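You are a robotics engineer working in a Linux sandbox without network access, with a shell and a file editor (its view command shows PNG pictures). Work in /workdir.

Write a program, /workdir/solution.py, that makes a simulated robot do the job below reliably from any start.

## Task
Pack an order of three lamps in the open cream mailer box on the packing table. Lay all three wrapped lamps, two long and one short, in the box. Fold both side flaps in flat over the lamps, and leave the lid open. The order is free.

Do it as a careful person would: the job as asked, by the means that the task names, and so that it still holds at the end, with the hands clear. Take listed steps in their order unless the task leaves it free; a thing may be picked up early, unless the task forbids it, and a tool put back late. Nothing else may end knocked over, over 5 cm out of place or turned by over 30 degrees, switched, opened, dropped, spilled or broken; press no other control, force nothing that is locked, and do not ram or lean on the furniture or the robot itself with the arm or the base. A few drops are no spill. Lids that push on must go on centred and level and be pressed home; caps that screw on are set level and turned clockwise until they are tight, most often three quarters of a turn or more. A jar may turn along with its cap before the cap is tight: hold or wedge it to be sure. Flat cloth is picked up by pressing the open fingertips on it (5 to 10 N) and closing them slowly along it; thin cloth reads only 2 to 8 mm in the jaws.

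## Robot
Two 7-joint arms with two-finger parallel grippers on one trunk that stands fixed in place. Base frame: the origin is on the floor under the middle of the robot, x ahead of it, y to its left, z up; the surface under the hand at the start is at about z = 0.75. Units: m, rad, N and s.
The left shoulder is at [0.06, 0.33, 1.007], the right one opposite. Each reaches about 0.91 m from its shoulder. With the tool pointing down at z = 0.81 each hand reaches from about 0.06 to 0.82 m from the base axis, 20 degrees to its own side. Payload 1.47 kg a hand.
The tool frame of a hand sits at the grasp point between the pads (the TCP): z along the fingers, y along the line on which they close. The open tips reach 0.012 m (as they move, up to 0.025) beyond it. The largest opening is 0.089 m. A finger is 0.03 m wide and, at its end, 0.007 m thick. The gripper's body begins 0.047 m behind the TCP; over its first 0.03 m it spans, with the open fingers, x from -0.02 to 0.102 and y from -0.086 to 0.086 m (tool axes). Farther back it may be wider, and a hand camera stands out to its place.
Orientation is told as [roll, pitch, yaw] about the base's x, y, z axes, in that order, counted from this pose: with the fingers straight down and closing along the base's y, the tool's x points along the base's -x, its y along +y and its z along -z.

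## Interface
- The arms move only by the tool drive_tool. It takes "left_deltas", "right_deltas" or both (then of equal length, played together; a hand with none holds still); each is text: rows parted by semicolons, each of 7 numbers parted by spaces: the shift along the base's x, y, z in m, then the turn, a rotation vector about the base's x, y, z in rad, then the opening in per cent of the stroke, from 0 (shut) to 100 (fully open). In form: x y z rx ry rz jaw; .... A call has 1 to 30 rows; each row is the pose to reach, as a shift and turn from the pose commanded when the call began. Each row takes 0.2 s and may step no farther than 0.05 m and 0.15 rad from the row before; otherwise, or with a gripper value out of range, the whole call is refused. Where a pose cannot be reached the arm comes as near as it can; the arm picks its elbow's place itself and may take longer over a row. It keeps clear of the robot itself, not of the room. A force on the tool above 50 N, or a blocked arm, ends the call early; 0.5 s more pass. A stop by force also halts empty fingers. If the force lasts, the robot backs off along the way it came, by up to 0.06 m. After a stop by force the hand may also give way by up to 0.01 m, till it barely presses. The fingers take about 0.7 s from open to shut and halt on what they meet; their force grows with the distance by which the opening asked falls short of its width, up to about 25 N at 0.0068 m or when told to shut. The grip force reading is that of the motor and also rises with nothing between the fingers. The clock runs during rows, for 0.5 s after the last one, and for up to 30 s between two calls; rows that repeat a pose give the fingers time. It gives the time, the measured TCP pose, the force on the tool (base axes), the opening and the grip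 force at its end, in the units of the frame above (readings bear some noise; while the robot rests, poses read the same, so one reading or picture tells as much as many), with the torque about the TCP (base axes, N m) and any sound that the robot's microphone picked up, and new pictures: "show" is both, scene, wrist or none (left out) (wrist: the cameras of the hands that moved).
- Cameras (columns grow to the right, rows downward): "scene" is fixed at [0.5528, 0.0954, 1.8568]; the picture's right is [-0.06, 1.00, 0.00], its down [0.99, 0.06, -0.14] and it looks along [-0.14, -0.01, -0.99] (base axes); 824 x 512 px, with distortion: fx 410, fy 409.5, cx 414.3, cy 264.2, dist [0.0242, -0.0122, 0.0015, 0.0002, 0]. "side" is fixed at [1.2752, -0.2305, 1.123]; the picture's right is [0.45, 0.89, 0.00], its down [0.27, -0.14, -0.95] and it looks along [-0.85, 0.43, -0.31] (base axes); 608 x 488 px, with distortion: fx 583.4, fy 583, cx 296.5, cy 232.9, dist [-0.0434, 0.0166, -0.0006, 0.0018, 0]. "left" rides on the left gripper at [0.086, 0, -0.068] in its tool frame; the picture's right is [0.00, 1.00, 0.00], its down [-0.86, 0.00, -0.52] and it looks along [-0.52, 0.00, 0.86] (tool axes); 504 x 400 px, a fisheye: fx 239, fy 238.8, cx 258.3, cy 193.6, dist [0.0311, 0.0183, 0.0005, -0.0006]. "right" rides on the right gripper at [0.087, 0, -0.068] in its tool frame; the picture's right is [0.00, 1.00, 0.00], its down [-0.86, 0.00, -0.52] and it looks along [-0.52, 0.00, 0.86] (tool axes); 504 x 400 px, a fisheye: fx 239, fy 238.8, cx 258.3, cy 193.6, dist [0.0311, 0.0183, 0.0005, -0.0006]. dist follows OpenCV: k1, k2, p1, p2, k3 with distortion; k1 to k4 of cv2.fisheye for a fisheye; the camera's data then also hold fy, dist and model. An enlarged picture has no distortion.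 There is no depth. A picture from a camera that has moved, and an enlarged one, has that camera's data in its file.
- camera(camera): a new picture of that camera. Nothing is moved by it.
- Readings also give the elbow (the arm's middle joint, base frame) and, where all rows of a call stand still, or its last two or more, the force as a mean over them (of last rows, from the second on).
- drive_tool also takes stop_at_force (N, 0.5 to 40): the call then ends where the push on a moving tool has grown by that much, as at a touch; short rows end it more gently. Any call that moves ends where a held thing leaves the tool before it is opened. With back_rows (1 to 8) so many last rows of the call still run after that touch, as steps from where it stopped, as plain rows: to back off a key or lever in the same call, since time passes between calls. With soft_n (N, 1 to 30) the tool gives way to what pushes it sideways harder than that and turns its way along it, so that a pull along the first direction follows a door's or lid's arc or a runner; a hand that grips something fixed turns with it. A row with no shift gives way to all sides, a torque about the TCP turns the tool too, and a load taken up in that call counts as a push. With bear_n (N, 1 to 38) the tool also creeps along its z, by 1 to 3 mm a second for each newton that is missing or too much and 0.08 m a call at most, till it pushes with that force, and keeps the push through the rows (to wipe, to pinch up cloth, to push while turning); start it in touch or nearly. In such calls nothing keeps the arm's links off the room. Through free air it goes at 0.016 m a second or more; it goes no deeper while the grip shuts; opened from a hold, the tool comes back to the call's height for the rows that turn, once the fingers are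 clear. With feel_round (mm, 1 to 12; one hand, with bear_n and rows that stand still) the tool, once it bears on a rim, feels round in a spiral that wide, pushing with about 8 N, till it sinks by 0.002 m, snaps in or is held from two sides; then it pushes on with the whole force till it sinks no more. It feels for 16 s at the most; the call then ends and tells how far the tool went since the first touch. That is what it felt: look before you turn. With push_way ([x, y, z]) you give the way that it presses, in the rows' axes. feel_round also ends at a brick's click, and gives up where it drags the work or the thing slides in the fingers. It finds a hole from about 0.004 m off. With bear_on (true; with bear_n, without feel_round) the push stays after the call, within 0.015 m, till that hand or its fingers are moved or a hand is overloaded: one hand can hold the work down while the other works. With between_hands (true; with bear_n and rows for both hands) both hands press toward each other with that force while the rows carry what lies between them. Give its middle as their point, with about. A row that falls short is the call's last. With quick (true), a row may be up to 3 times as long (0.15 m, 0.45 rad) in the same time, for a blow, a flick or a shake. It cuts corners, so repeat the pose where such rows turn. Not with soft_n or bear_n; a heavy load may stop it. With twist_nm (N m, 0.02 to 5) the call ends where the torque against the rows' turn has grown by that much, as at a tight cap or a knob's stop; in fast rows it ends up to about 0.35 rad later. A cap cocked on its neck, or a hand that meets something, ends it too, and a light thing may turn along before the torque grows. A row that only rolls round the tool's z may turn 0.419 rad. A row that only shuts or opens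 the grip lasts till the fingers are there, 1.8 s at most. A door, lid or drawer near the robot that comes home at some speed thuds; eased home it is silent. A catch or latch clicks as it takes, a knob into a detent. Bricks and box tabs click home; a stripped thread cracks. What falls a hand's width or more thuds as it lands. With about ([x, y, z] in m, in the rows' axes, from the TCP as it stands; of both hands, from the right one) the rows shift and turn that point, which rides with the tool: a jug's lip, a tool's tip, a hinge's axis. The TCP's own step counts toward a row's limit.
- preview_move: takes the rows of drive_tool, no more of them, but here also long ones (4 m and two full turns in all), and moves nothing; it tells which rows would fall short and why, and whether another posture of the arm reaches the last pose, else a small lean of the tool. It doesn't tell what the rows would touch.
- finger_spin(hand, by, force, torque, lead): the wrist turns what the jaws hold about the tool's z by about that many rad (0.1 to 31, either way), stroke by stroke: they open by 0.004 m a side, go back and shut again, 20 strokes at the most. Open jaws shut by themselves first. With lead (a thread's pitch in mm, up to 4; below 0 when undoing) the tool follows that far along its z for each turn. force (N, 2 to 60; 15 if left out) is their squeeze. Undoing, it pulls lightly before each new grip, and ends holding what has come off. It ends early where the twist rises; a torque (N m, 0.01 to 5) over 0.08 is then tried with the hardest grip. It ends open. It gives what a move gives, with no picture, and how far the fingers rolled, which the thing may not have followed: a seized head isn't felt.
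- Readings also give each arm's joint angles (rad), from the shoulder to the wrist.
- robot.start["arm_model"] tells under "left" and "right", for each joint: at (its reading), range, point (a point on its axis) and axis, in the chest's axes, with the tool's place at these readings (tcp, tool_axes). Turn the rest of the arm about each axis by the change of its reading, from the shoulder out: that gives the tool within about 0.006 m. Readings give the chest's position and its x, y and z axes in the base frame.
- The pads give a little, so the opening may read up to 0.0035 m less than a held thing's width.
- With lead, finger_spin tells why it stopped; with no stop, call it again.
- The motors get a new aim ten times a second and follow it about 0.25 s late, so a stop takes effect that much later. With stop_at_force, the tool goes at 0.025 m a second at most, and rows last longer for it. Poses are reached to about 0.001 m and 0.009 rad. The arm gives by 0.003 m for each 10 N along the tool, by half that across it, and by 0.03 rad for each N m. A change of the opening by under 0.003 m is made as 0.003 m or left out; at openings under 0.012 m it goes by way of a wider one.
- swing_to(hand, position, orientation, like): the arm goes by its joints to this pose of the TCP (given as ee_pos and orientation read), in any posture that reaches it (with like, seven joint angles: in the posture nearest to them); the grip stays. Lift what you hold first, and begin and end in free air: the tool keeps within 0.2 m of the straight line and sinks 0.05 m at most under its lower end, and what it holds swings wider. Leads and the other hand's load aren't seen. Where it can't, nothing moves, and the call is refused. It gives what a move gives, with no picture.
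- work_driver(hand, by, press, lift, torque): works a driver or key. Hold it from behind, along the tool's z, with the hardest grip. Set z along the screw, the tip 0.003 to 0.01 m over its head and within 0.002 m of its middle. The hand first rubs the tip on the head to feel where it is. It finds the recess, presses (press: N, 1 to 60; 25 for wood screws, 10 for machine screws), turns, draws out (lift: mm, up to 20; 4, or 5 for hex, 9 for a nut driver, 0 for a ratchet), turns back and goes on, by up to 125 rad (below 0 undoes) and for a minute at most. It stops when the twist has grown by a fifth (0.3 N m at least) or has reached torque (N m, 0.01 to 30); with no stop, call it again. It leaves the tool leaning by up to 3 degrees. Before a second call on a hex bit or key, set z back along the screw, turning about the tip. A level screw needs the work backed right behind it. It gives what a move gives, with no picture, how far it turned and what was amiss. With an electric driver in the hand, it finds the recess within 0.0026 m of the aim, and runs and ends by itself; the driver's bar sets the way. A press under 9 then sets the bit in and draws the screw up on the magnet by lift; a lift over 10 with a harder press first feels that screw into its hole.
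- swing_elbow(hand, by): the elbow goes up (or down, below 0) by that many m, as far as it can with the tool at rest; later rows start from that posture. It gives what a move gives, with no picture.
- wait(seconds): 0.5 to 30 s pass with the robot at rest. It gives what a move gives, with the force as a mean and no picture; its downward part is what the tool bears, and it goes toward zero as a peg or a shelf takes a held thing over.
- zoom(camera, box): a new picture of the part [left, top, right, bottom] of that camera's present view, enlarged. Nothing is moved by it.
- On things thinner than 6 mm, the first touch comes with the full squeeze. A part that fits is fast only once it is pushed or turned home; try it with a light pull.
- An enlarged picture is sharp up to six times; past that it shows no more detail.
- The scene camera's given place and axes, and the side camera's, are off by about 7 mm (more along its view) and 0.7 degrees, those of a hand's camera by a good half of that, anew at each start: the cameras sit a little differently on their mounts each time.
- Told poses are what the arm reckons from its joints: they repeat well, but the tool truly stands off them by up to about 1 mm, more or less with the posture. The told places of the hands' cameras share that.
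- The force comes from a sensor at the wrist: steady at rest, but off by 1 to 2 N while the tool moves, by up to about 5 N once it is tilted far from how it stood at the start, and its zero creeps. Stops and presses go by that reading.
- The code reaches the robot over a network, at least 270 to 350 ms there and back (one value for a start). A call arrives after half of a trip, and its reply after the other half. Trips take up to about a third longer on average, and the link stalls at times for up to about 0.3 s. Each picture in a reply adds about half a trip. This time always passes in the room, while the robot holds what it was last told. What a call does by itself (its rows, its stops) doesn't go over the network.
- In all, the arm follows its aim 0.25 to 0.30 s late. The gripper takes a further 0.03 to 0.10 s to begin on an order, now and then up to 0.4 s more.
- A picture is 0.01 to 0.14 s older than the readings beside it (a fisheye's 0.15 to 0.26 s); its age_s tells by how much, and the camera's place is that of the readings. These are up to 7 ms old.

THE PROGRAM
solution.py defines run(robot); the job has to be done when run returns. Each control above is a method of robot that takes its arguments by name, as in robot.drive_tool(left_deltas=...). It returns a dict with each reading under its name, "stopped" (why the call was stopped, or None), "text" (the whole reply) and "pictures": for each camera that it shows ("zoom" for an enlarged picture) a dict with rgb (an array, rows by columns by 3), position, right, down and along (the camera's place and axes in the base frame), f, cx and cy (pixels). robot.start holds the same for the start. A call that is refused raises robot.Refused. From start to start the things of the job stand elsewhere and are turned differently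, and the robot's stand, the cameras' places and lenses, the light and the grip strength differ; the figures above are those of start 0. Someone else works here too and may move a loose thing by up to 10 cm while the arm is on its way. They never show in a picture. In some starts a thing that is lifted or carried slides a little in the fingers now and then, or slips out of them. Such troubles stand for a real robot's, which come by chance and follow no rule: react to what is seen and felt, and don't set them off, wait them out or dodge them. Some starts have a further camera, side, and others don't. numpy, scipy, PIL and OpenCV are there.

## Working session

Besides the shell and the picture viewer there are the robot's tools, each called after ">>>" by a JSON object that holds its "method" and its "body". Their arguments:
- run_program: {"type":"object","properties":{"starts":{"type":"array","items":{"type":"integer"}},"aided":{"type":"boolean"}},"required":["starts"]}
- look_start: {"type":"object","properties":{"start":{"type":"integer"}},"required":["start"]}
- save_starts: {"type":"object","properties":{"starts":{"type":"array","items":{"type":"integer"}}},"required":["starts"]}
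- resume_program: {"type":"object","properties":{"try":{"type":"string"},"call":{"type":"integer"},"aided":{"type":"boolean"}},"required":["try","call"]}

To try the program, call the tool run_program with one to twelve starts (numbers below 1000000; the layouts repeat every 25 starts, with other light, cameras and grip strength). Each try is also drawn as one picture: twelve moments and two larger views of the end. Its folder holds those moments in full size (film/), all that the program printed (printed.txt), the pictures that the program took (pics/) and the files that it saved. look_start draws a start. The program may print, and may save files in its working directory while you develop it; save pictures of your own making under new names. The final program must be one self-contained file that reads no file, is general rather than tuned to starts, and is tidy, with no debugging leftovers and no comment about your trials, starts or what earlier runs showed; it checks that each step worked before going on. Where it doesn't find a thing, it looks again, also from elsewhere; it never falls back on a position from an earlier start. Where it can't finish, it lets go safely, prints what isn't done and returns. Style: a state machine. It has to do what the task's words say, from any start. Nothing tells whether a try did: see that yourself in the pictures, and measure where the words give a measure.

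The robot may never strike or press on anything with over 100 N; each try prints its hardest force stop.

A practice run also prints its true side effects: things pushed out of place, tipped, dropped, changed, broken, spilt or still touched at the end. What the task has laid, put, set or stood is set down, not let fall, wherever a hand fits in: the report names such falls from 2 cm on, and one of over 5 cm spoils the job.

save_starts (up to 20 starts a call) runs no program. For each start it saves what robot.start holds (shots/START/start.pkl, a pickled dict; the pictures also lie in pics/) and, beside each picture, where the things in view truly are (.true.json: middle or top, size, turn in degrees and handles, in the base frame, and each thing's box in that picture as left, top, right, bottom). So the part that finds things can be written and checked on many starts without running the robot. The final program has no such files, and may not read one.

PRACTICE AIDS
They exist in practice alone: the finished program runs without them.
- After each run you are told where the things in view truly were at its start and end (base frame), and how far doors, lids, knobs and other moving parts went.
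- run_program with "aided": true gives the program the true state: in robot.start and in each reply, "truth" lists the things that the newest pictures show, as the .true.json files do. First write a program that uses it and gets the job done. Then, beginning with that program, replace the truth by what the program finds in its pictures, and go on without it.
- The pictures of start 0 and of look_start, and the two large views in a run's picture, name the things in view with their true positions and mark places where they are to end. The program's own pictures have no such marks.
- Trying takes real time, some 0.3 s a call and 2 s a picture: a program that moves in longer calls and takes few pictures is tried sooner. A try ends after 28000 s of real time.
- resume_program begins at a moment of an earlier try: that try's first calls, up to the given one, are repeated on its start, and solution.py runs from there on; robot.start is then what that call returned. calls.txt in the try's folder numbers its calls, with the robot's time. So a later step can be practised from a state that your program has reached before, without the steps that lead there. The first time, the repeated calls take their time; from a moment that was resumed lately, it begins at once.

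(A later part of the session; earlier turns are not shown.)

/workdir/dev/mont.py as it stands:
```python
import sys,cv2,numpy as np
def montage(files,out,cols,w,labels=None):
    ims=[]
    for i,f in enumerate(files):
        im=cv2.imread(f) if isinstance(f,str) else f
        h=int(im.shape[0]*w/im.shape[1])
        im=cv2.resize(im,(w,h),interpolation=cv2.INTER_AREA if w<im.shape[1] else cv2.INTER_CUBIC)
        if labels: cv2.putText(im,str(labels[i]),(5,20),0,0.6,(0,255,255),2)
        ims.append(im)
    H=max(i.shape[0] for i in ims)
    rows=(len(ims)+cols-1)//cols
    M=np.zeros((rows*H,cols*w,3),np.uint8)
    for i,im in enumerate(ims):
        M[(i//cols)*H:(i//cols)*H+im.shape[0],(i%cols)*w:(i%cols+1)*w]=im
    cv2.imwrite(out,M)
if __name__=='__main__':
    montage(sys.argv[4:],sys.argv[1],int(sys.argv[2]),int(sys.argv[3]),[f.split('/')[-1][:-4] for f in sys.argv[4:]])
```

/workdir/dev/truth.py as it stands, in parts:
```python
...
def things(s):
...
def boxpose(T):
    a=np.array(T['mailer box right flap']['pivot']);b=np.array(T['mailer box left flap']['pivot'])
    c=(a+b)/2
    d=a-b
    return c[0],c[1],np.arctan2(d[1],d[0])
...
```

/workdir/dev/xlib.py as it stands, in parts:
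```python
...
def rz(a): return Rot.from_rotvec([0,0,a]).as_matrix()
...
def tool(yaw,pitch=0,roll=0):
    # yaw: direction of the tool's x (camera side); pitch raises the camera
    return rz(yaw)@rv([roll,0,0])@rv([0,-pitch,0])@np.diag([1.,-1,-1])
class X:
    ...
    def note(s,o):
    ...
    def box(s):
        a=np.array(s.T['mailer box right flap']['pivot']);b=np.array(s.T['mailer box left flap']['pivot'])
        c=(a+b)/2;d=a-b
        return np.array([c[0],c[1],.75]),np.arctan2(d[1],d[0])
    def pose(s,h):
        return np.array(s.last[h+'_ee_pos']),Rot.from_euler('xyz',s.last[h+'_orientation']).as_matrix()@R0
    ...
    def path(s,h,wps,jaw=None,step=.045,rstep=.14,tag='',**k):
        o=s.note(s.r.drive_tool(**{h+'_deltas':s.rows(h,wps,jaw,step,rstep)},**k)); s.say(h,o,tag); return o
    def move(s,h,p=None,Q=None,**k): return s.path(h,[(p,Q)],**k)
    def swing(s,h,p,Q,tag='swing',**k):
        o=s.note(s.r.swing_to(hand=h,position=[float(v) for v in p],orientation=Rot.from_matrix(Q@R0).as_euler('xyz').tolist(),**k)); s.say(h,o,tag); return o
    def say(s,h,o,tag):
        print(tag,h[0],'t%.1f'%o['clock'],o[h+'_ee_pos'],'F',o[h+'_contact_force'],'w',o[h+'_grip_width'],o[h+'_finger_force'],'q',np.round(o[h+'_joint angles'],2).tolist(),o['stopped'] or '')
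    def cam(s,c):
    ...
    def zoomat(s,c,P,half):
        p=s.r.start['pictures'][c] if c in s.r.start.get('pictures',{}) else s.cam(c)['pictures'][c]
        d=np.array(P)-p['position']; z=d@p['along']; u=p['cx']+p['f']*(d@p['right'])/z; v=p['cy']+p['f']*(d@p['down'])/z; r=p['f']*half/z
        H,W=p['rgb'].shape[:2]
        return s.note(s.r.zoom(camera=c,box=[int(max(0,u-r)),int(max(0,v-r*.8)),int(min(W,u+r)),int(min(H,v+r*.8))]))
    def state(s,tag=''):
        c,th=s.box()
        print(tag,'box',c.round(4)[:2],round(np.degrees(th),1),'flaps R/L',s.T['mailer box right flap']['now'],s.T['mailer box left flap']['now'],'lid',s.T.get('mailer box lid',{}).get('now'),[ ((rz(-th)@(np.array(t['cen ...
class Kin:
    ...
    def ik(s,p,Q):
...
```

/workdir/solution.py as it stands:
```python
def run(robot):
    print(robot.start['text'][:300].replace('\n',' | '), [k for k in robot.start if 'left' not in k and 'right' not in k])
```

>>> {"method": "resume_program", "body": {"try": "runs/005_start2", "call": 26}}

```text
start 2: the program ran to its end; ended at 58 s after 0 calls; force stops 0; side effects: lamp is still touched; lamp does not stay where it was left; picture: runs/006_start2/film.png
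truly, at the start (base frame, m): long wrapped lamp middle [0.325, 0.059, 0.771], turned 108.0 degrees; mailer box top [0.654, 0.213, 0.753], turned -150.0 degrees; long wrapped lamp middle [0.397, -0.202, 0.771], turned 151.0 degrees; short wrapped lamp middle [0.357, 0.183, 0.771], turned -131.0 degrees; mailer box right flap middle [0.558, 0.154, 0.843], turned to 110.0 degrees (shut 0.0, open 180.0); mailer box left flap middle [0.753, 0.268, 0.843], turned to 110.0 degrees (shut 0.0, open 180.0); mailer box middle [0.654, 0.213, 0.78], turned -150.0 degrees; white weighing tray middle [0.595, 0.558, 0.762], turned -90.0 degrees; mailer box lid middle [0.745, 0.057, 0.81], turned to 180.9 degrees (shut 0.0, open 180.0)
truly, at the end (base frame, m): long wrapped lamp middle [0.619, 0.269, 0.774], turned 117.0 degrees; mailer box top [0.655, 0.212, 0.753], turned -150.0 degrees; long wrapped lamp middle [0.687, 0.157, 0.774], turned -57.0 degrees; short wrapped lamp middle [0.357, 0.183, 0.771], turned -131.0 degrees; mailer box right flap middle [0.559, 0.153, 0.843], turned to 110.0 degrees (shut 0.0, open 180.0); mailer box left flap middle [0.753, 0.266, 0.843], turned to 110.0 degrees (shut 0.0, open 180.0); mailer box middle [0.655, 0.212, 0.78], turned -150.0 degrees; mailer box lid middle [0.745, 0.056, 0.809], turned to 181.7 degrees (shut 0.0, open 180.0); mailer box tuck flap middle [0.793, -0.025, 0.821], turned to 68.0 degrees (shut 90.0, open 0.0); white weighing tray middle [0.595, 0.558, 0.762], turned -90.0 degrees; blue bin middle [0.699, -0.332, 0.815], turned -96.0 degrees; green pass sticker middle [0.6, 0.655, 0.751], turned -80.0 degrees; sticker sheet middle [0.6, 0.655, 0.75], turned -86.0 degrees; green pass sticker middle [0.65, 0.658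, 0.751], turned -70.0 degrees; green pass sticker middle [0.55, 0.651, 0.751], turned -90.0 degrees
truly, parts that move: mailer box right flap turns from 0 (shut) to 180 (open) degrees: 110 at the start, 110 to 110 on the way, 110 at the end; mailer box left flap turns from 0 (shut) to 180 (open) degrees: 110 at the start, 110 to 110 on the way, 110 at the end; mailer box lid turns from 0 (shut) to 180 (open) degrees: 180.9 at the start, 180.9 to 181.7 on the way, 181.7 at the end; mailer box tuck flap turns from 90 (shut) to 0 (open) degrees: 68 at the start, 68 to 68 on the way, 68 at the end
clock: 57.5 | left_ee_pos: [0.652, 0.2154, 0.7857] | left_orientation: [0.0, 0.181, -2.613] | left_contact_force: [-0.3, 0.3, 0.1] | left_mean force: [-0.3, 0.2, -0.01] | left_ft_torque: [0.01, -0.03, -0.01] | left_grip_width: 0.0623 | left_finger_force: 0.0 | left_joint angles: [0.387, 0.602, -0.185, 1.81, -0.038, ['stopped', 'text', 'clock', 'chest position', 'chest axes', 'pictures', 'arm_model']
```

>>> {"method": "resume_program", "body": {"try": "runs/005_start2", "call": 27}}

```text
start 2: the program ran to its end; ended at 59 s after 0 calls; force stops 0; side effects: lamp is still touched; lamp is still touched; picture: runs/007_start2/film.png
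truly, at the start (base frame, m): long wrapped lamp middle [0.325, 0.059, 0.771], turned 108.0 degrees; mailer box top [0.654, 0.213, 0.753], turned -150.0 degrees; long wrapped lamp middle [0.397, -0.202, 0.771], turned 151.0 degrees; short wrapped lamp middle [0.357, 0.183, 0.771], turned -131.0 degrees; mailer box right flap middle [0.558, 0.154, 0.843], turned to 110.0 degrees (shut 0.0, open 180.0); mailer box left flap middle [0.753, 0.268, 0.843], turned to 110.0 degrees (shut 0.0, open 180.0); mailer box middle [0.654, 0.213, 0.78], turned -150.0 degrees; white weighing tray middle [0.595, 0.558, 0.762], turned -90.0 degrees; mailer box lid middle [0.745, 0.057, 0.81], turned to 180.9 degrees (shut 0.0, open 180.0)
truly, at the end (base frame, m): long wrapped lamp middle [0.618, 0.27, 0.775], turned 119.0 degrees; mailer box top [0.655, 0.21, 0.753], turned -150.0 degrees; long wrapped lamp middle [0.687, 0.155, 0.775], turned -57.0 degrees; short wrapped lamp middle [0.357, 0.183, 0.771], turned -131.0 degrees; mailer box right flap middle [0.559, 0.151, 0.843], turned to 110.0 degrees (shut 0.0, open 180.0); mailer box left flap middle [0.753, 0.265, 0.843], turned to 110.0 degrees (shut 0.0, open 180.0); mailer box middle [0.655, 0.21, 0.78], turned -150.0 degrees; mailer box lid middle [0.746, 0.055, 0.808], turned to 181.9 degrees (shut 0.0, open 180.0); mailer box tuck flap middle [0.794, -0.025, 0.82], turned to 68.0 degrees (shut 90.0, open 0.0); white weighing tray middle [0.595, 0.558, 0.762], turned -90.0 degrees; blue bin middle [0.699, -0.332, 0.815], turned -96.0 degrees; green pass sticker middle [0.6, 0.655, 0.751], turned -80.0 degrees; sticker sheet middle [0.6, 0.655, 0.75], turned -86.0 degrees; green pass sticker middle [0.65, 0.658, 0.751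], turned -70.0 degrees; green pass sticker middle [0.55, 0.651, 0.751], turned -90.0 degrees
truly, parts that move: mailer box right flap turns from 0 (shut) to 180 (open) degrees: 110 at the start, 110 to 110 on the way, 110 at the end; mailer box left flap turns from 0 (shut) to 180 (open) degrees: 110 at the start, 110 to 110 on the way, 110 at the end; mailer box lid turns from 0 (shut) to 180 (open) degrees: 180.9 at the start, 180.9 to 181.9 on the way, 181.9 at the end; mailer box tuck flap turns from 90 (shut) to 0 (open) degrees: 68 at the start, 68 to 68 on the way, 68 at the end
clock: 58.9 | left_ee_pos: [0.6521, 0.2152, 0.7855] | left_orientation: [0.0, 0.181, -2.613] | left_contact_force: [0.0, 0.0, -0.5] | left_mean force: [-0.03, 0.15, -0.28] | left_ft_torque: [0.0, -0.04, -0.02] | left_grip_width: 0.0713 | left_finger_force: 0.0 | left_joint angles: [0.387, 0.602, -0.185, 1.81, -0.03 ['stopped', 'text', 'clock', 'chest position', 'chest axes', 'pictures', 'arm_model']
```

>>> {"method": "resume_program", "body": {"try": "runs/005_start2", "call": 31}}

```text
start 2: the program ran to its end; ended at 67 s after 0 calls; force stops 0; side effects: none; picture: runs/008_start2/film.png
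truly, at the start (base frame, m): long wrapped lamp middle [0.325, 0.059, 0.771], turned 108.0 degrees; mailer box top [0.654, 0.213, 0.753], turned -150.0 degrees; long wrapped lamp middle [0.397, -0.202, 0.771], turned 151.0 degrees; short wrapped lamp middle [0.357, 0.183, 0.771], turned -131.0 degrees; mailer box right flap middle [0.558, 0.154, 0.843], turned to 110.0 degrees (shut 0.0, open 180.0); mailer box left flap middle [0.753, 0.268, 0.843], turned to 110.0 degrees (shut 0.0, open 180.0); mailer box middle [0.654, 0.213, 0.78], turned -150.0 degrees; white weighing tray middle [0.595, 0.558, 0.762], turned -90.0 degrees; mailer box lid middle [0.745, 0.057, 0.81], turned to 180.9 degrees (shut 0.0, open 180.0)
truly, at the end (base frame, m): long wrapped lamp middle [0.618, 0.27, 0.774], turned 119.0 degrees; mailer box top [0.655, 0.21, 0.753], turned -150.0 degrees; long wrapped lamp middle [0.687, 0.156, 0.774], turned -57.0 degrees; short wrapped lamp middle [0.357, 0.183, 0.771], turned -131.0 degrees; mailer box right flap middle [0.559, 0.151, 0.843], turned to 110.0 degrees (shut 0.0, open 180.0); mailer box left flap middle [0.753, 0.265, 0.843], turned to 110.0 degrees (shut 0.0, open 180.0); mailer box middle [0.655, 0.21, 0.78], turned -150.0 degrees; mailer box lid middle [0.746, 0.055, 0.808], turned to 182.0 degrees (shut 0.0, open 180.0); blue bin middle [0.699, -0.332, 0.815], turned -96.0 degrees; white weighing tray middle [0.595, 0.558, 0.762], turned -90.0 degrees
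truly, parts that move: mailer box right flap turns from 0 (shut) to 180 (open) degrees: 110 at the start, 110 to 110 on the way, 110 at the end; mailer box left flap turns from 0 (shut) to 180 (open) degrees: 110 at the start, 110 to 110 on the way, 110 at the end; mailer box lid turns from 0 (shut) to 180 (open) degrees: 180.9 at the start, 180.9 to 182 on the way, 182 at the end; mailer box tuck flap turns from 90 (shut) to 0 (open) degrees: 68 at the start, 68 to 68 on the way, 68 at the end
clock: 66.9 | left_ee_pos: [0.3568, 0.1831, 0.7853] | left_orientation: [0.005, 0.169, 2.424] | left_contact_force: [0.2, -0.1, 0.0] | left_ft_torque: [0.0, 0.03, -0.02] | left_grip_width: 0.08 | left_finger_force: 0.1 | left_joint angles: [0.665, -0.129, -0.222, 2.878, 0.099, 0.229, -0.368] | left_elbow: [0.077, 0 ['stopped', 'text', 'clock', 'chest position', 'chest axes', 'pictures', 'arm_model']
```

>>> {"method": "resume_program", "body": {"try": "runs/005_start2", "call": 33}}

```text
start 2: the program ran to its end; ended at 72 s after 0 calls; force stops 0; side effects: lamp broken; lamp is still touched; picture: runs/009_start2/film.png
truly, at the start (base frame, m): long wrapped lamp middle [0.325, 0.059, 0.771], turned 108.0 degrees; mailer box top [0.654, 0.213, 0.753], turned -150.0 degrees; long wrapped lamp middle [0.397, -0.202, 0.771], turned 151.0 degrees; short wrapped lamp middle [0.357, 0.183, 0.771], turned -131.0 degrees; mailer box right flap middle [0.558, 0.154, 0.843], turned to 110.0 degrees (shut 0.0, open 180.0); mailer box left flap middle [0.753, 0.268, 0.843], turned to 110.0 degrees (shut 0.0, open 180.0); mailer box middle [0.654, 0.213, 0.78], turned -150.0 degrees; white weighing tray middle [0.595, 0.558, 0.762], turned -90.0 degrees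; mailer box lid middle [0.745, 0.057, 0.81], turned to 180.9 degrees (shut 0.0, open 180.0)
truly, at the end (base frame, m): long wrapped lamp middle [0.618, 0.27, 0.774], turned 119.0 degrees; mailer box top [0.655, 0.21, 0.753], turned -150.0 degrees; long wrapped lamp middle [0.687, 0.156, 0.774], turned -57.0 degrees; short wrapped lamp middle [0.357, 0.183, 0.926], turned -133.0 degrees; mailer box right flap middle [0.559, 0.151, 0.843], turned to 110.0 degrees (shut 0.0, open 180.0); mailer box left flap middle [0.753, 0.265, 0.843], turned to 110.0 degrees (shut 0.0, open 180.0); mailer box middle [0.655, 0.21, 0.78], turned -150.0 degrees; mailer box lid middle [0.746, 0.055, 0.808], turned to 182.0 degrees (shut 0.0, open 180.0); blue bin middle [0.699, -0.332, 0.815], turned -96.0 degrees
truly, parts that move: mailer box right flap turns from 0 (shut) to 180 (open) degrees: 110 at the start, 110 to 110 on the way, 110 at the end; mailer box left flap turns from 0 (shut) to 180 (open) degrees: 110 at the start, 110 to 110 on the way, 110 at the end; mailer box lid turns from 0 (shut) to 180 (open) degrees: 180.9 at the start, 180.9 to 182 on the way, 182 at the end
clock: 71.8 | left_ee_pos: [0.3572, 0.1833, 0.94] | left_orientation: [0.005, 0.169, 2.426] | left_contact_force: [0.4, -0.3, 0.3] | left_ft_torque: [0.04, 0.06, -0.01] | left_grip_width: 0.0365 | left_finger_force: 28.2 | left_joint angles: [0.565, -0.586, -0.131, 2.691, -0.03, 0.869, -0.248] | left_elbow: [-0.037 ['stopped', 'text', 'clock', 'chest position', 'chest axes', 'heard', 'pictures', 'arm_model']
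```

```bash
cd /workdir && sed -i "s/o\['stopped'\] or '')/o['stopped'] or '',o.get('heard',''))/; s/,'q',np.round(o\[h+'_joint angles'\],2).tolist()//" dev/xlib.py && cat > dev/e3.py <<'E'
def run(robot):
    x=X(robot); h='left'
    def jaw(*ws):
        o=x.note(robot.drive_tool(left_deltas=';'.join('0 0 0 0 0 0 %.3f'%(w/88.9*100) for w in ws))); x.say(h,o,str(ws)); x.jaw[h]=ws[-1]/88.9*100
    for w in (56,50,46.9,43.8,40.7,37.6): jaw(w)
    jaw(44,36.5); jaw(36.5); jaw(44,39); jaw(44,38); jaw(37); jaw(44,35.5); jaw(44,37.5)
    p,Q=x.pose(h)
    x.move(h,p+[0,0,.1]); x.say(h,robot.wait(seconds=2),'wait')
    x.move(h,p+[0,0,.01]); x.move(h,p+[0,0,-.003],stop_at_force=1.5,step=.002)
    jaw(60); jaw(0); jaw(0); jaw(0)
E
cat dev/xlib.py dev/e3.py > solution.py
```

```text
(no output)
```

>>> {"method": "resume_program", "body": {"try": "runs/005_start2", "call": 31}}

```text
start 2: the program ran to its end; ended at 100 s after 21 calls; force stops 0; side effects: lamp is still touched; picture: runs/010_start2/film.png
truly, at the start (base frame, m): long wrapped lamp middle [0.325, 0.059, 0.771], turned 108.0 degrees; mailer box top [0.654, 0.213, 0.753], turned -150.0 degrees; long wrapped lamp middle [0.397, -0.202, 0.771], turned 151.0 degrees; short wrapped lamp middle [0.357, 0.183, 0.771], turned -131.0 degrees; mailer box right flap middle [0.558, 0.154, 0.843], turned to 110.0 degrees (shut 0.0, open 180.0); mailer box left flap middle [0.753, 0.268, 0.843], turned to 110.0 degrees (shut 0.0, open 180.0); mailer box middle [0.654, 0.213, 0.78], turned -150.0 degrees; white weighing tray middle [0.595, 0.558, 0.762], turned -90.0 degrees; mailer box lid middle [0.745, 0.057, 0.81], turned to 180.9 degrees (shut 0.0, open 180.0)
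truly, at the end (base frame, m): long wrapped lamp middle [0.618, 0.27, 0.774], turned 119.0 degrees; mailer box top [0.655, 0.21, 0.753], turned -150.0 degrees; long wrapped lamp middle [0.687, 0.156, 0.774], turned -57.0 degrees; short wrapped lamp middle [0.356, 0.182, 0.771], turned -133.0 degrees; mailer box right flap middle [0.559, 0.151, 0.843], turned to 110.0 degrees (shut 0.0, open 180.0); mailer box left flap middle [0.753, 0.265, 0.843], turned to 110.0 degrees (shut 0.0, open 180.0); mailer box middle [0.655, 0.21, 0.78], turned -150.0 degrees; mailer box lid middle [0.746, 0.055, 0.808], turned to 182.0 degrees (shut 0.0, open 180.0); blue bin middle [0.699, -0.332, 0.815], turned -96.0 degrees; white weighing tray middle [0.595, 0.558, 0.762], turned -90.0 degrees
truly, parts that move: mailer box right flap turns from 0 (shut) to 180 (open) degrees: 110 at the start, 110 to 110 on the way, 110 at the end; mailer box left flap turns from 0 (shut) to 180 (open) degrees: 110 at the start, 110 to 110 on the way, 110 at the end; mailer box lid turns from 0 (shut) to 180 (open) degrees: 180.9 at the start, 180.9 to 182 on the way, 182 at the end
(56,) l t68.6 [0.3566, 0.1821, 0.7852] F [0.2, 0.0, -0.2] w 0.056 0.2  
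(50,) l t69.7 [0.3567, 0.1821, 0.7852] F [0.2, 0.1, 0.0] w 0.0499 0.0  
(46.9,) l t71.3 [0.3567, 0.1821, 0.7852] F [0.2, 0.1, -0.1] w 0.0473 0.0  
(43.8,) l t72.9 [0.357, 0.1832, 0.7854] F [0.0, 0.1, -0.1] w 0.0441 0.2  
(40.7,) l t74.6 [0.357, 0.1832, 0.7854] F [0.0, 0.1, 0.0] w 0.0412 0.2  
(37.6,) l t75.8 [0.3571, 0.1832, 0.7855] F [0.1, 0.2, 0.5] w 0.0403 6.6  
(44, 36.5) l t77.5 [0.3565, 0.1824, 0.7855] F [0.1, 0.0, 0.4] w 0.04 8.1  
(36.5,) l t78.6 [0.3565, 0.1824, 0.7855] F [0.1, 0.1, 0.4] w 0.04 7.6  
(44, 39) l t80.7 [0.3564, 0.1824, 0.7854] F [-0.1, 0.1, 0.2] w 0.0409 3.4  
(44, 38) l t82.1 [0.3564, 0.1824, 0.7854] F [0.0, 0.1, 0.0] w 0.0403 6.2  
(37,) l t83.8 [0.3564, 0.1824, 0.7854] F [-0.2, 0.0, 0.0] w 0.04 7.9  
(44, 35.5) l t85.2 [0.3564, 0.1824, 0.7855] F [0.0, 0.2, 0.2] w 0.04 10.0  
(44, 37.5) l t86.9 [0.3563, 0.1824, 0.7856] F [-0.3, 0.1, 0.3] w 0.0403 7.5  
 l t88.4 [0.3569, 0.1832, 0.8847] F [-0.1, -0.3, -0.7] w 0.0403 6.7  
wait l t91.2 [0.3566, 0.1831, 0.8857] F [0.0, 0.0, -0.5] w 0.0403 7.0  
 l t92.6 [0.3566, 0.1813, 0.7965] F [0.4, -0.6, 0.0] w 0.0403 6.6  
 l t94.8 [0.3565, 0.1825, 0.7853] F [0.0, 0.1, -0.5] w 0.0403 6.8 stopped in row 7 (left hand): the force on the tool changed by as much as was asked; the commanded pose now lies on the row's line, as far along as the tool got 
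(60,) l t96.1 [0.3566, 0.1825, 0.7854] F [-0.2, 0.1, 0.0] w 0.0597 0.0  
(0,) l t98.2 [0.3565, 0.1825, 0.7857] F [-0.2, 0.1, 0.3] w 0.038 25.6  
(0,) l t99.2 [0.3566, 0.1825, 0.7857] F [-0.3, -0.1, 0.5] w 0.038 24.6  
(0,) l t100.3 [0.3566, 0.1825, 0.7857] F [-0.2, 0.2, 0.3] w 0.038 25.0
```

```bash
cd /workdir && cat > dev/e4.py <<'E'
def run(robot):
    x=X(robot); h='left'; K={k:Kin(robot.start,k) for k in('left','right')}
    def sw(h,p,Q):
        p=np.array(p,float); q,e=K[h].ik(p,Q); return x.swing(h,p,Q,like=q.tolist())
    c,th=x.box(); B=lambda *p: c+rz(th)@np.array(p)
    sw('right',[.4,-.5,1.08],tool(0))
    sw('left',[.45,.33,1.08],tool(0))
    S=robot.start['pictures']['side']; P=S['position']+S['along']*.8-S['down']*.1
    out=[]
    for name,X_ in (('front',-S['along']),('side',S['right'])):
        Q=np.array([X_,np.cross(S['down'],X_),S['down']]).T; Q=Rot.from_matrix(Q).as_matrix()
        x.move(h,P,Q)
        for j in ((0,50,80) if name=='front' else (50,)):
            x.move(h,P,Q,jaw=j); x.move(h,P,Q)
            o=x.zoomat('side',P-S['down']*.075,.15); out.append((name,x.last['left_grip_width'],x.pose(h),o['pictures']['zoom']))
    pickle.dump(out,open('hand.pkl','wb'))
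    # pinch the near flap
    a=np.radians(20); up=rz(th)@np.array([np.sin(a),0,np.cos(a)]); n=rz(th)@np.array([np.cos(a),0,-np.sin(a)])
    Q=np.array([np.cross(n,-up),n,-up]).T
    G=B(.1,-.064,.058)+up*.07
    x.move(h,G+up*.08,Q,jaw=40)
    x.move(h,G,step=.01)
    x.move(h,jaw=0,show='wrist'); x.state('pinched')
    x.move(h,G+[-.06,.06,0],step=.008,show='wrist'); x.state('pulled')
    x.move(h,G+[.05,.06,0],rz(.3)@Q,step=.008,show='wrist'); x.state('pushed')
    x.move(h,G,Q,step=.008,show='wrist'); x.state('back')
    x.move(h,jaw=40)
    x.move(h,G+up*.08,show='wrist'); x.state('free')
E
cat dev/xlib.py dev/e4.py > solution.py
cat > dev/plot.py <<'E'
import sys; sys.path.insert(0,'dev')
from truth import *
from mont import *
ims=[]
for s in range(25):
    T=things(s); x,y,th=boxpose(T); im=np.full((400,400,3),255,np.uint8)
    def rect(c,sz,a,col,off=(0,0)):
        R=np.array([[np.cos(a),-np.sin(a)],[np.sin(a),np.cos(a)]])
        P=(np.array([[1,1],[1,-1],[-1,-1],[-1,1]])*np.array(sz[:2])/2+off)@R.T+c[:2]
        cv2.polylines(im,[np.int32(np.c_[(0.55-P[:,1])*364,(1.15-P[:,0])*364])],True,col,1,cv2.LINE_AA)
    c=np.array([x,y]); rect(c,(.2,.182),th,(0,0,0)); rect(c,(.252,.17),th,(0,150,0)); rect(c,(.198,.188),th,(0,0,255),(0,.185))
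    for L in T['lamps']: rect(np.array(L['centre']),L['size'],np.radians(L['yaw']),(200,0,200))
    b=T.get('blue bin') or (things(s+25).get('blue bin') if s<15 else None)
    if b: rect(np.array(b['centre']),b['size'],np.radians(b['yaw']),(255,0,0))
    for yy in(.33,-.33): rect(np.array([.06,yy]),(.1,.1),0,(100,100,100))
    cv2.putText(im,str(s),(5,20),0,.7,(0,0,0),2); im[0]=0; im[:,0]=0
    ims.append(im)
montage(ims,'dev/m.png',7,280)
E
python3 dev/plot.py
```

```text
(no output)
```

>>> {"method": "run_program", "body": {"starts": [2], "aided": true}}

```text
start 2: the program ran to its end; ended at 42 s after 24 calls; force stops 0; side effects: none; picture: runs/011_start2/film.png
truly, at the start (base frame, m): long wrapped lamp middle [0.325, 0.059, 0.771], turned 108.0 degrees; mailer box top [0.654, 0.213, 0.753], turned -150.0 degrees; long wrapped lamp middle [0.397, -0.202, 0.771], turned 151.0 degrees; short wrapped lamp middle [0.357, 0.183, 0.771], turned -131.0 degrees; mailer box right flap middle [0.558, 0.154, 0.843], turned to 110.0 degrees (shut 0.0, open 180.0); mailer box left flap middle [0.753, 0.268, 0.843], turned to 110.0 degrees (shut 0.0, open 180.0); mailer box middle [0.654, 0.213, 0.78], turned -150.0 degrees; white weighing tray middle [0.595, 0.558, 0.762], turned -90.0 degrees; mailer box lid middle [0.745, 0.057, 0.81], turned to 180.9 degrees (shut 0.0, open 180.0)
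truly, at the end (base frame, m): long wrapped lamp middle [0.325, 0.059, 0.771], turned 108.0 degrees; mailer box top [0.655, 0.214, 0.753], turned -150.0 degrees; long wrapped lamp middle [0.397, -0.202, 0.771], turned 151.0 degrees; short wrapped lamp middle [0.357, 0.183, 0.771], turned -131.0 degrees; mailer box right flap middle [0.571, 0.162, 0.846], turned to 87.0 degrees (shut 0.0, open 180.0); mailer box left flap middle [0.753, 0.268, 0.843], turned to 110.0 degrees (shut 0.0, open 180.0); mailer box middle [0.655, 0.214, 0.78], turned -150.0 degrees; white weighing tray middle [0.595, 0.558, 0.762], turned -90.0 degrees; mailer box lid middle [0.746, 0.058, 0.809], turned to 181.6 degrees (shut 0.0, open 180.0); green pass sticker middle [0.55, 0.651, 0.751], turned -90.0 degrees; mailer box tuck flap middle [0.793, -0.023, 0.821], turned to 68.0 degrees (shut 90.0, open 0.0); green pass sticker middle [0.6, 0.655, 0.751], turned -80.0 degrees; sticker sheet middle [0.6, 0.655, 0.75], turned -86.0 degrees; blue bin middle [0.699, -0.332, 0.815], turned -96.0 degrees
truly, parts that move: mailer box right flap turns from 0 (shut) to 180 (open) degrees: 110 at the start, 87 to 110 on the way, 87 at the end; mailer box left flap turns from 0 (shut) to 180 (open) degrees: 110 at the start, 110 to 110 on the way, 110 at the end; mailer box lid turns from 0 (shut) to 180 (open) degrees: 180.9 at the start, 180.9 to 181.6 on the way, 181.6 at the end; mailer box tuck flap turns from 90 (shut) to 0 (open) degrees: 68 at the start, 68 to 68 on the way, 68 at the end
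swing r t3.2 [0.3997, -0.5, 1.0805] F [0.1, -0.2, 0.0] w 0.0887 0.1  
swing l t7.3 [0.4501, 0.33, 1.08] F [0.0, -0.1, 0.0] w 0.0887 0.0  
 l t9.6 [0.4611, 0.0692, 0.9642] F [-0.1, -0.2, 0.2] w 0.0887 0.0  
 l t11.2 [0.4606, 0.0687, 0.9624] F [0.2, 0.0, -0.1] w 0.0 22.9  
 l t12.3 [0.4605, 0.0702, 0.9634] F [0.0, -0.1, -0.1] w 0.0 22.9  
 l t13.8 [0.46, 0.0689, 0.9637] F [-0.1, 0.1, -0.1] w 0.0441 0.0  
 l t14.9 [0.4618, 0.0698, 0.9625] F [-0.1, 0.0, -0.2] w 0.0441 0.0  
 l t17.0 [0.4604, 0.069, 0.9636] F [-0.1, -0.2, -0.1] w 0.0713 0.1  
 l t18.1 [0.4604, 0.069, 0.9636] F [0.1, -0.2, -0.1] w 0.0713 0.0  
 l t22.0 [0.4612, 0.0696, 0.9631] F [0.1, -0.4, 0.1] w 0.0713 0.0  
 l t23.1 [0.4607, 0.0691, 0.9627] F [-0.1, -0.1, -0.2] w 0.0441 0.2  
 l t24.2 [0.4609, 0.0696, 0.9644] F [0.0, -0.1, -0.1] w 0.0441 0.1  
 l t27.8 [0.4721, 0.1197, 0.9579] F [0.1, 0.0, -0.2] w 0.0351 0.0  
 l t31.8 [0.5148, 0.2048, 0.8741] F [-0.1, 0.3, -0.2] w 0.036 0.1  
 l t33.3 [0.5148, 0.2048, 0.8742] F [-0.1, 0.1, -0.2] w 0.0 22.5  
pinched box [0.6545 0.2135] -149.7 flaps R/L 87.0 110.0 lid 181.6 [([0.362, -0.033, 0.021], 258, 0), ([0.432, 0.229, 0.021], 301, 0), ([0.272, -0.124, 0.021], 19, 0)]
 l t36.5 [0.4542, 0.2652, 0.8735] F [-0.1, 0.0, -0.1] w 0.0 23.0  
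pulled box [0.6545 0.2135] -149.7 flaps R/L 87.0 110.0 lid 181.6 [([0.362, -0.033, 0.021], 258, 0), ([0.432, 0.229, 0.021], 301, 0), ([0.272, -0.124, 0.021], 19, 0)]
 l t38.2 [0.4691, 0.2665, 0.8736] F [0.1, -0.2, -0.2] w 0.0 22.6  
pushed box [0.6545 0.2135] -149.7 flaps R/L 87.0 110.0 lid 181.6 [([0.362, -0.033, 0.021], 258, 0), ([0.432, 0.229, 0.021], 301, 0), ([0.272, -0.124, 0.021], 19, 0)]
 l t39.5 [0.4695, 0.2673, 0.8736] F [-0.2, 0.1, -0.1] w 0.0 22.2  
back box [0.6545 0.2135] -149.7 flaps R/L 87.0 110.0 lid 181.6 [([0.362, -0.033, 0.021], 258, 0), ([0.432, 0.229, 0.021], 301, 0), ([0.272, -0.124, 0.021], 19, 0)]
 l t41.1 [0.4695, 0.2672, 0.8737] F [-0.3, 0.0, -0.1] w 0.036 0.1  
 l t42.1 [0.4713, 0.2605, 0.883] F [-0.3, 0.1, -0.4] w 0.036 0.0  
free box [0.6545 0.2135] -149.7 flaps R/L 87.0 110.0 lid 181.6 [([0.362, -0.033, 0.021], 258, 0), ([0.432, 0.229, 0.021], 301, 0), ([0.272, -0.124, 0.021], 19, 0)]
```

View /workdir/dev/m.png

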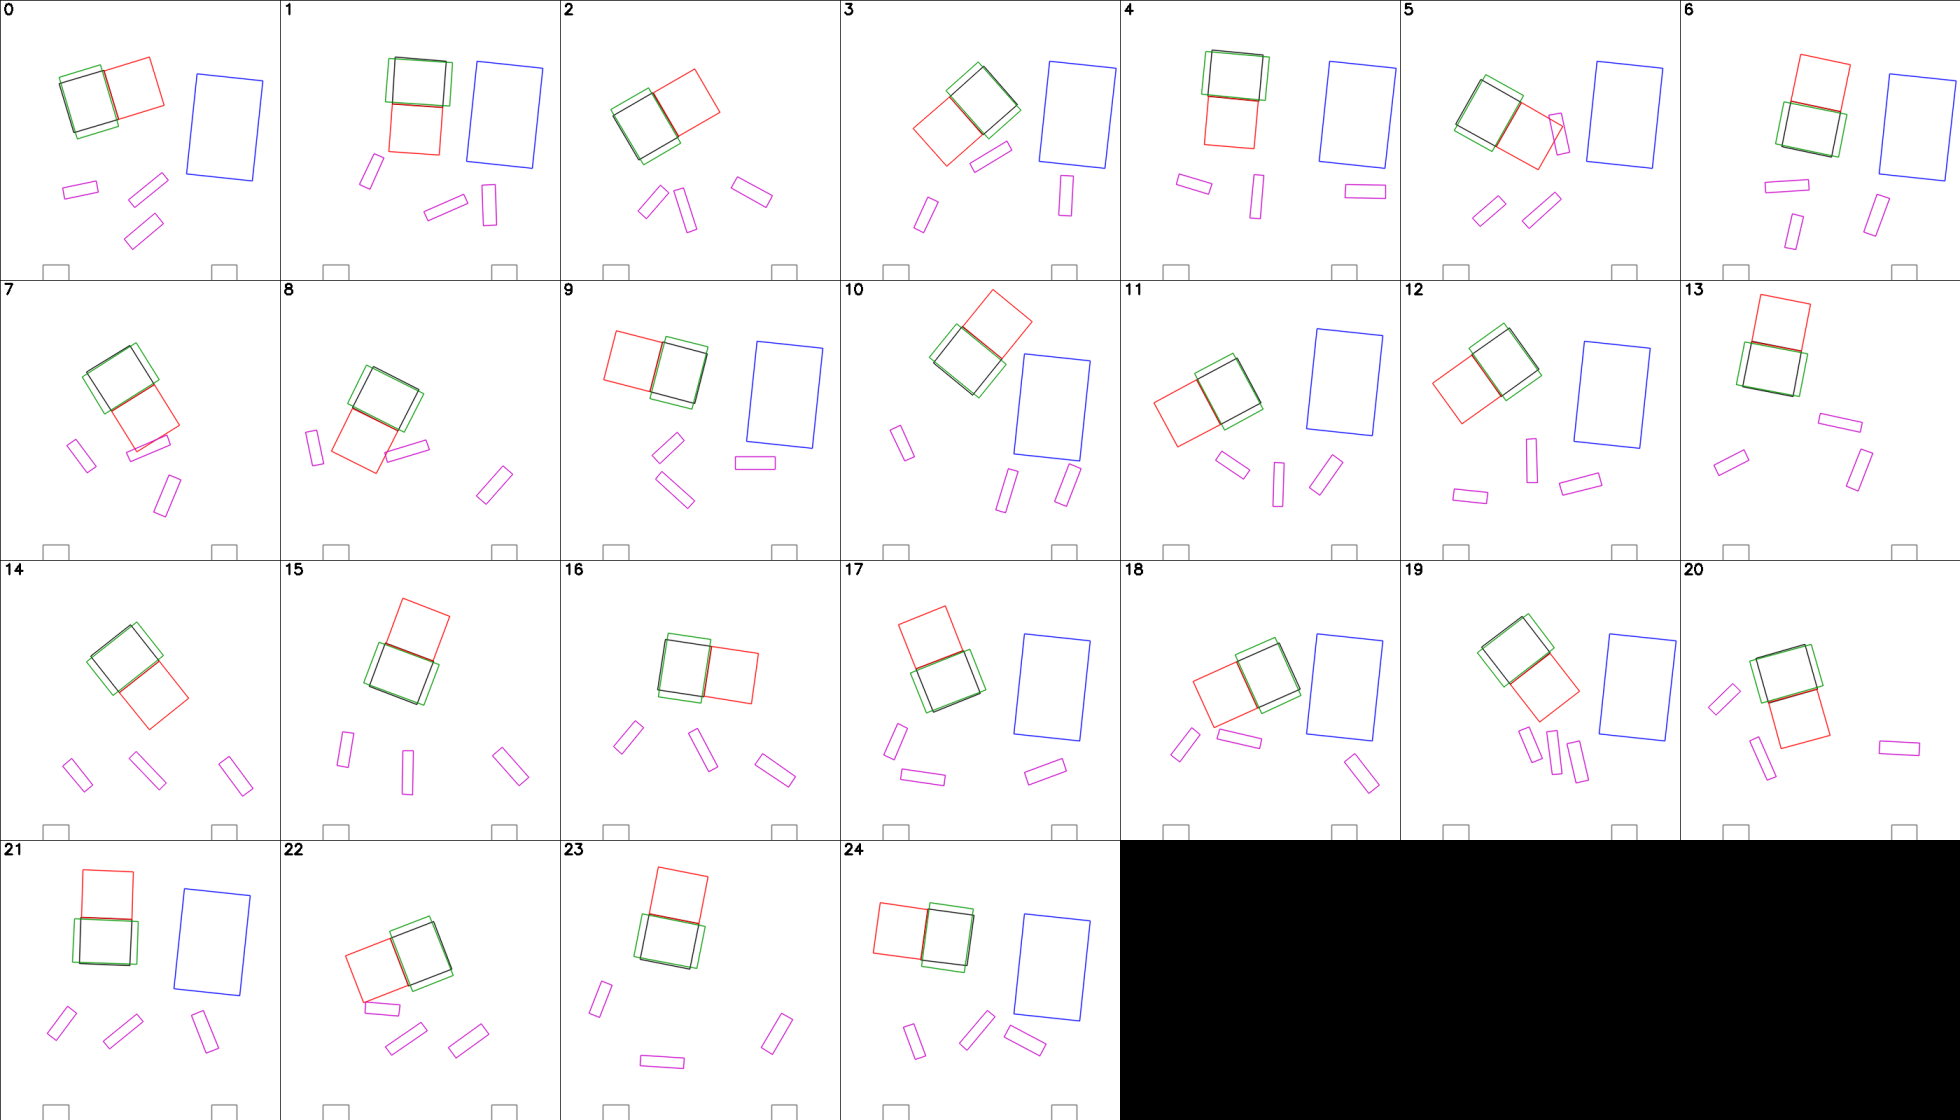

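```bash
cd /workdir && cat > dev/hand.py <<'E'
import pickle,numpy as np,cv2,sys
sys.path.insert(0,'dev')
from mont import *
ims=[]
for name,w,(p,Q),z in pickle.load(open('runs/011_start2/hand.pkl','rb')):
    s=0.0005
    u,v=np.meshgrid(np.arange(-.12,.12,s),np.arange(-.19,.05,s))
    P=p+u[...,None]*Q[:,1 if name=='front' else 0]+v[...,None]*Q[:,2]
    d=P-z['position']; zz=d@z['along']
    im=cv2.remap(z['rgb'][...,::-1].copy(),np.float32(z['cx']+z['f']*(d@z['right'])/zz),np.float32(z['cy']+z['f']*(d@z['down'])/zz),cv2.INTER_CUBIC)
    im=np.uint8(255*(im/255.)**.55)
    for k in range(0,480,20):
        c=(0,255,255) if k==240 else (0,160,0)
        im[::4,k]=c; im[k,::4]=(0,255,255) if k==380 else (0,160,0)
    cv2.putText(im,f'{name} {w}',(5,20),0,.6,(0,0,255),2); ims.append(im)
montage(ims,'dev/m.png',2,720)
E
python3 dev/hand.py
```

```text
(no output)
```

View /workdir/dev/m.png

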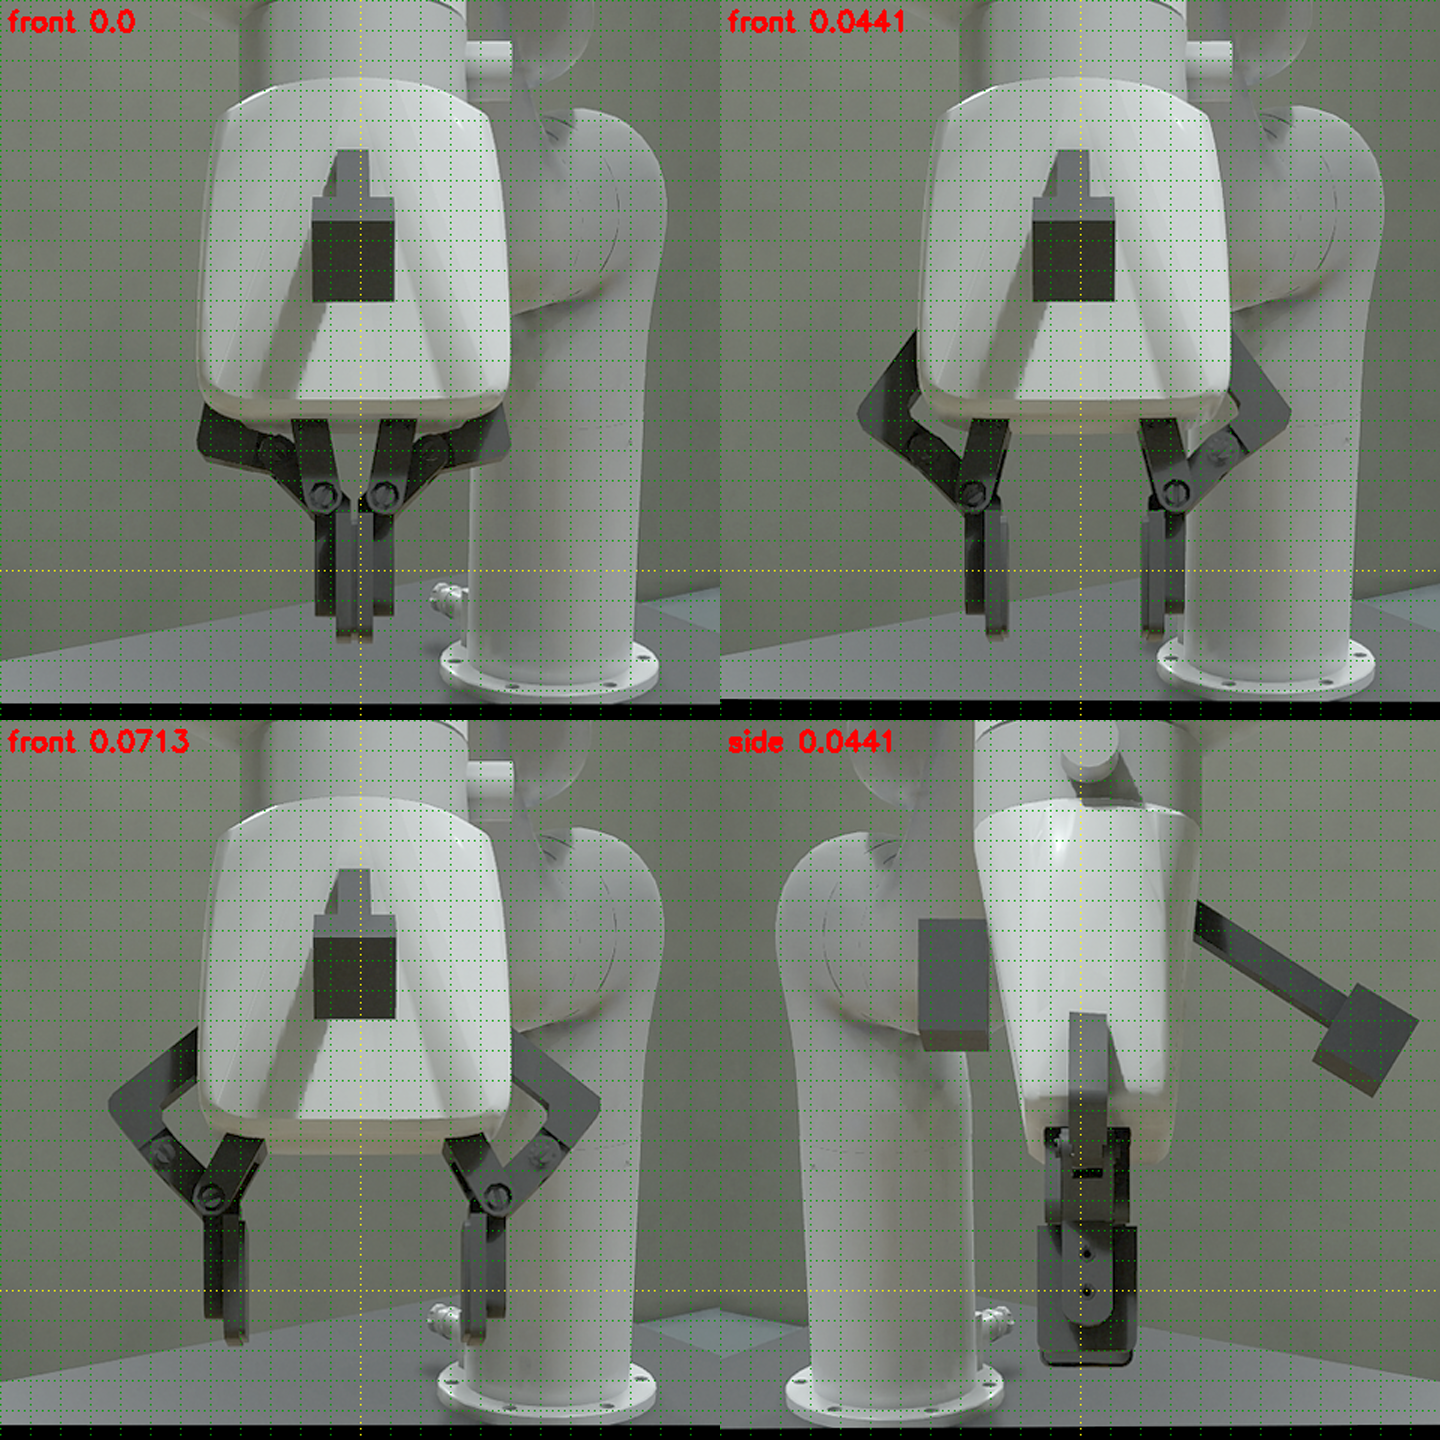

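```bash
cd /workdir && cat > dev/col.py <<'E'
import sys; sys.path.insert(0,'dev')
from truth import *
from mont import *
def proj(p,P):
    d=P-p['position']; x,y,z=d@p['right'],d@p['down'],d@p['along']; r=np.hypot(x,y); t=np.arctan2(r,z); k=p['dist']
    td=t*(1+k[0]*t**2+k[1]*t**4+k[2]*t**6+k[3]*t**8)
    return np.c_[p['cx']+p['f']*td*x/r,p['cy']+p['fy']*td*y/r]
ims=[];ch=[]
for s in range(40):
    d=pickle.load(open(f'shots/{s}/start.pkl','rb')); T=things(s); x,y,th=boxpose(T)
    R=np.array([[np.cos(th),-np.sin(th),0],[np.sin(th),np.cos(th),0],[0,0,1]])
    for c in('left','right'):
        p=d['pictures'][c]; im=cv2.GaussianBlur(p['rgb'].astype(np.float32),(0,0),1); H,W=im.shape[:2]
        def col(P):
            uv=proj(p,np.array(P)).round().astype(int); ok=(uv[:,0]>0)&(uv[:,0]<W)&(uv[:,1]>0)&(uv[:,1]<H*.85)
            v=im[uv[ok,1],uv[ok,0]]; v=v[v.max(1)>35]
            if len(v)<5: return '-'
            v=np.median(v,0); return '%3d %5.2f %5.2f'%(v[1],np.log(v[2]/v[0]),np.log(v[1]/v[0]))
        g=np.random.default_rng(0).uniform(-1,1,(100,3))
        if c=='left' and s%2==0 or s in(23,): print(s,c[0],(W,H),p['f'],p['cx'],p['cy'],'wood',col(g*[.1,.2,0]+[.4,p['position'][1],.75]),'lid',col((g*[.08,.07,0]+[0,.18,.06])@R.T+[x,y,.75]),'lamp',col(np.concatenate([g*.008+L['centre'] for L in T['lamps']])))
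        if c=='left' and s in (1,4,5,7,16,20,23,12):
            ims.append(p['rgb'][...,::-1].copy()); l=np.log((im[...,2]+2)/(im[...,0]+2)); ch.append(cv2.applyColorMap(np.uint8(np.clip((l+1.1)*180,0,255)),cv2.COLORMAP_TURBO))
montage(ims[:4]+ch[:4]+ims[4:]+ch[4:],'dev/m.png',4,440)
E
python3 dev/col.py
```

```text
0 l (504, 400) 239.0 258.3 193.6 wood  88 -0.59 -0.18 lid 218 -0.13 -0.02 lamp 146 -0.04  0.00
2 l (504, 400) 239.0 258.3 193.6 wood  79 -0.56 -0.17 lid 211 -0.06  0.02 lamp 136  0.06  0.05
4 l (504, 400) 239.0 258.3 193.6 wood  81 -0.57 -0.17 lid 184 -0.09  0.02 lamp 145  0.03  0.05
6 l (504, 400) 239.0 258.3 193.6 wood  88 -0.63 -0.18 lid 220 -0.12  0.00 lamp 164  0.00  0.03
8 l (504, 400) 239.0 258.3 193.6 wood  70 -0.55 -0.17 lid 152 -0.08  0.02 lamp 141  0.05  0.05
10 l (504, 400) 239.0 258.3 193.6 wood  68 -0.55 -0.20 lid 173 -0.03  0.01 lamp 136  0.10  0.05
12 l (504, 400) 239.0 258.3 193.6 wood  83 -0.43 -0.12 lid 182  0.01  0.06 lamp 142  0.14  0.10
14 l (504, 400) 239.0 258.3 193.6 wood  64 -0.60 -0.20 lid 164 -0.10  0.00 lamp 113  0.02  0.03
16 l (504, 400) 239.0 258.3 193.6 wood  80 -0.37 -0.07 lid 205  0.07  0.11 lamp 150  0.20  0.15
18 l (504, 400) 239.0 258.3 193.6 wood  88 -0.54 -0.18 lid 192 -0.10  0.01 lamp 156  0.02  0.03
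20 l (504, 400) 239.0 258.3 193.6 wood  53 -0.66 -0.20 lid 125 -0.09  0.01 lamp 113  0.04  0.04
22 l (504, 400) 239.0 258.3 193.6 wood  69 -0.62 -0.20 lid 172 -0.10  0.01 lamp 147  0.03  0.04
23 l (504, 400) 239.0 258.3 193.6 wood  88 -0.58 -0.19 lid 211 -0.10 -0.00 lamp 165  0.02  0.02
23 r (504, 400) 239.0 258.3 193.6 wood  84 -0.54 -0.17 lid 198 -0.06  0.03 lamp 135  0.07  0.06
24 l (504, 400) 239.0 258.3 193.6 wood  83 -0.41 -0.11 lid 182  0.02  0.06 lamp 164  0.14  0.09
26 l (504, 400) 239.0 258.3 193.6 wood  92 -0.61 -0.19 lid 203 -0.10  0.01 lamp 156  0.03  0.04
28 l (504, 400) 239.0 258.3 193.6 wood  86 -0.59 -0.16 lid 201 -0.08  0.02 lamp 139  0.05  0.06
30 l (504, 400) 239.0 258.3 193.6 wood  78 -0.66 -0.22 lid 178 -0.16 -0.02 lamp 121 -0.04  0.00
32 l (504, 400) 239.0 258.3 193.6 wood  74 -0.65 -0.21 lid 187 -0.10 -0.00 lamp 149  0.03  0.03
34 l (504, 400) 239.0 258.3 193.6 wood  84 -0.66 -0.22 lid 192 -0.16 -0.03 lamp 160 -0.04 -0.01
36 l (504, 400) 239.0 258.3 193.6 wood  66 -0.67 -0.21 lid 151 -0.12 -0.00 lamp 126 -0.01  0.03
38 l (504, 400) 239.0 258.3 193.6 wood  72 -0.39 -0.06 lid 188  0.07  0.11 lamp 144  0.20  0.15
```

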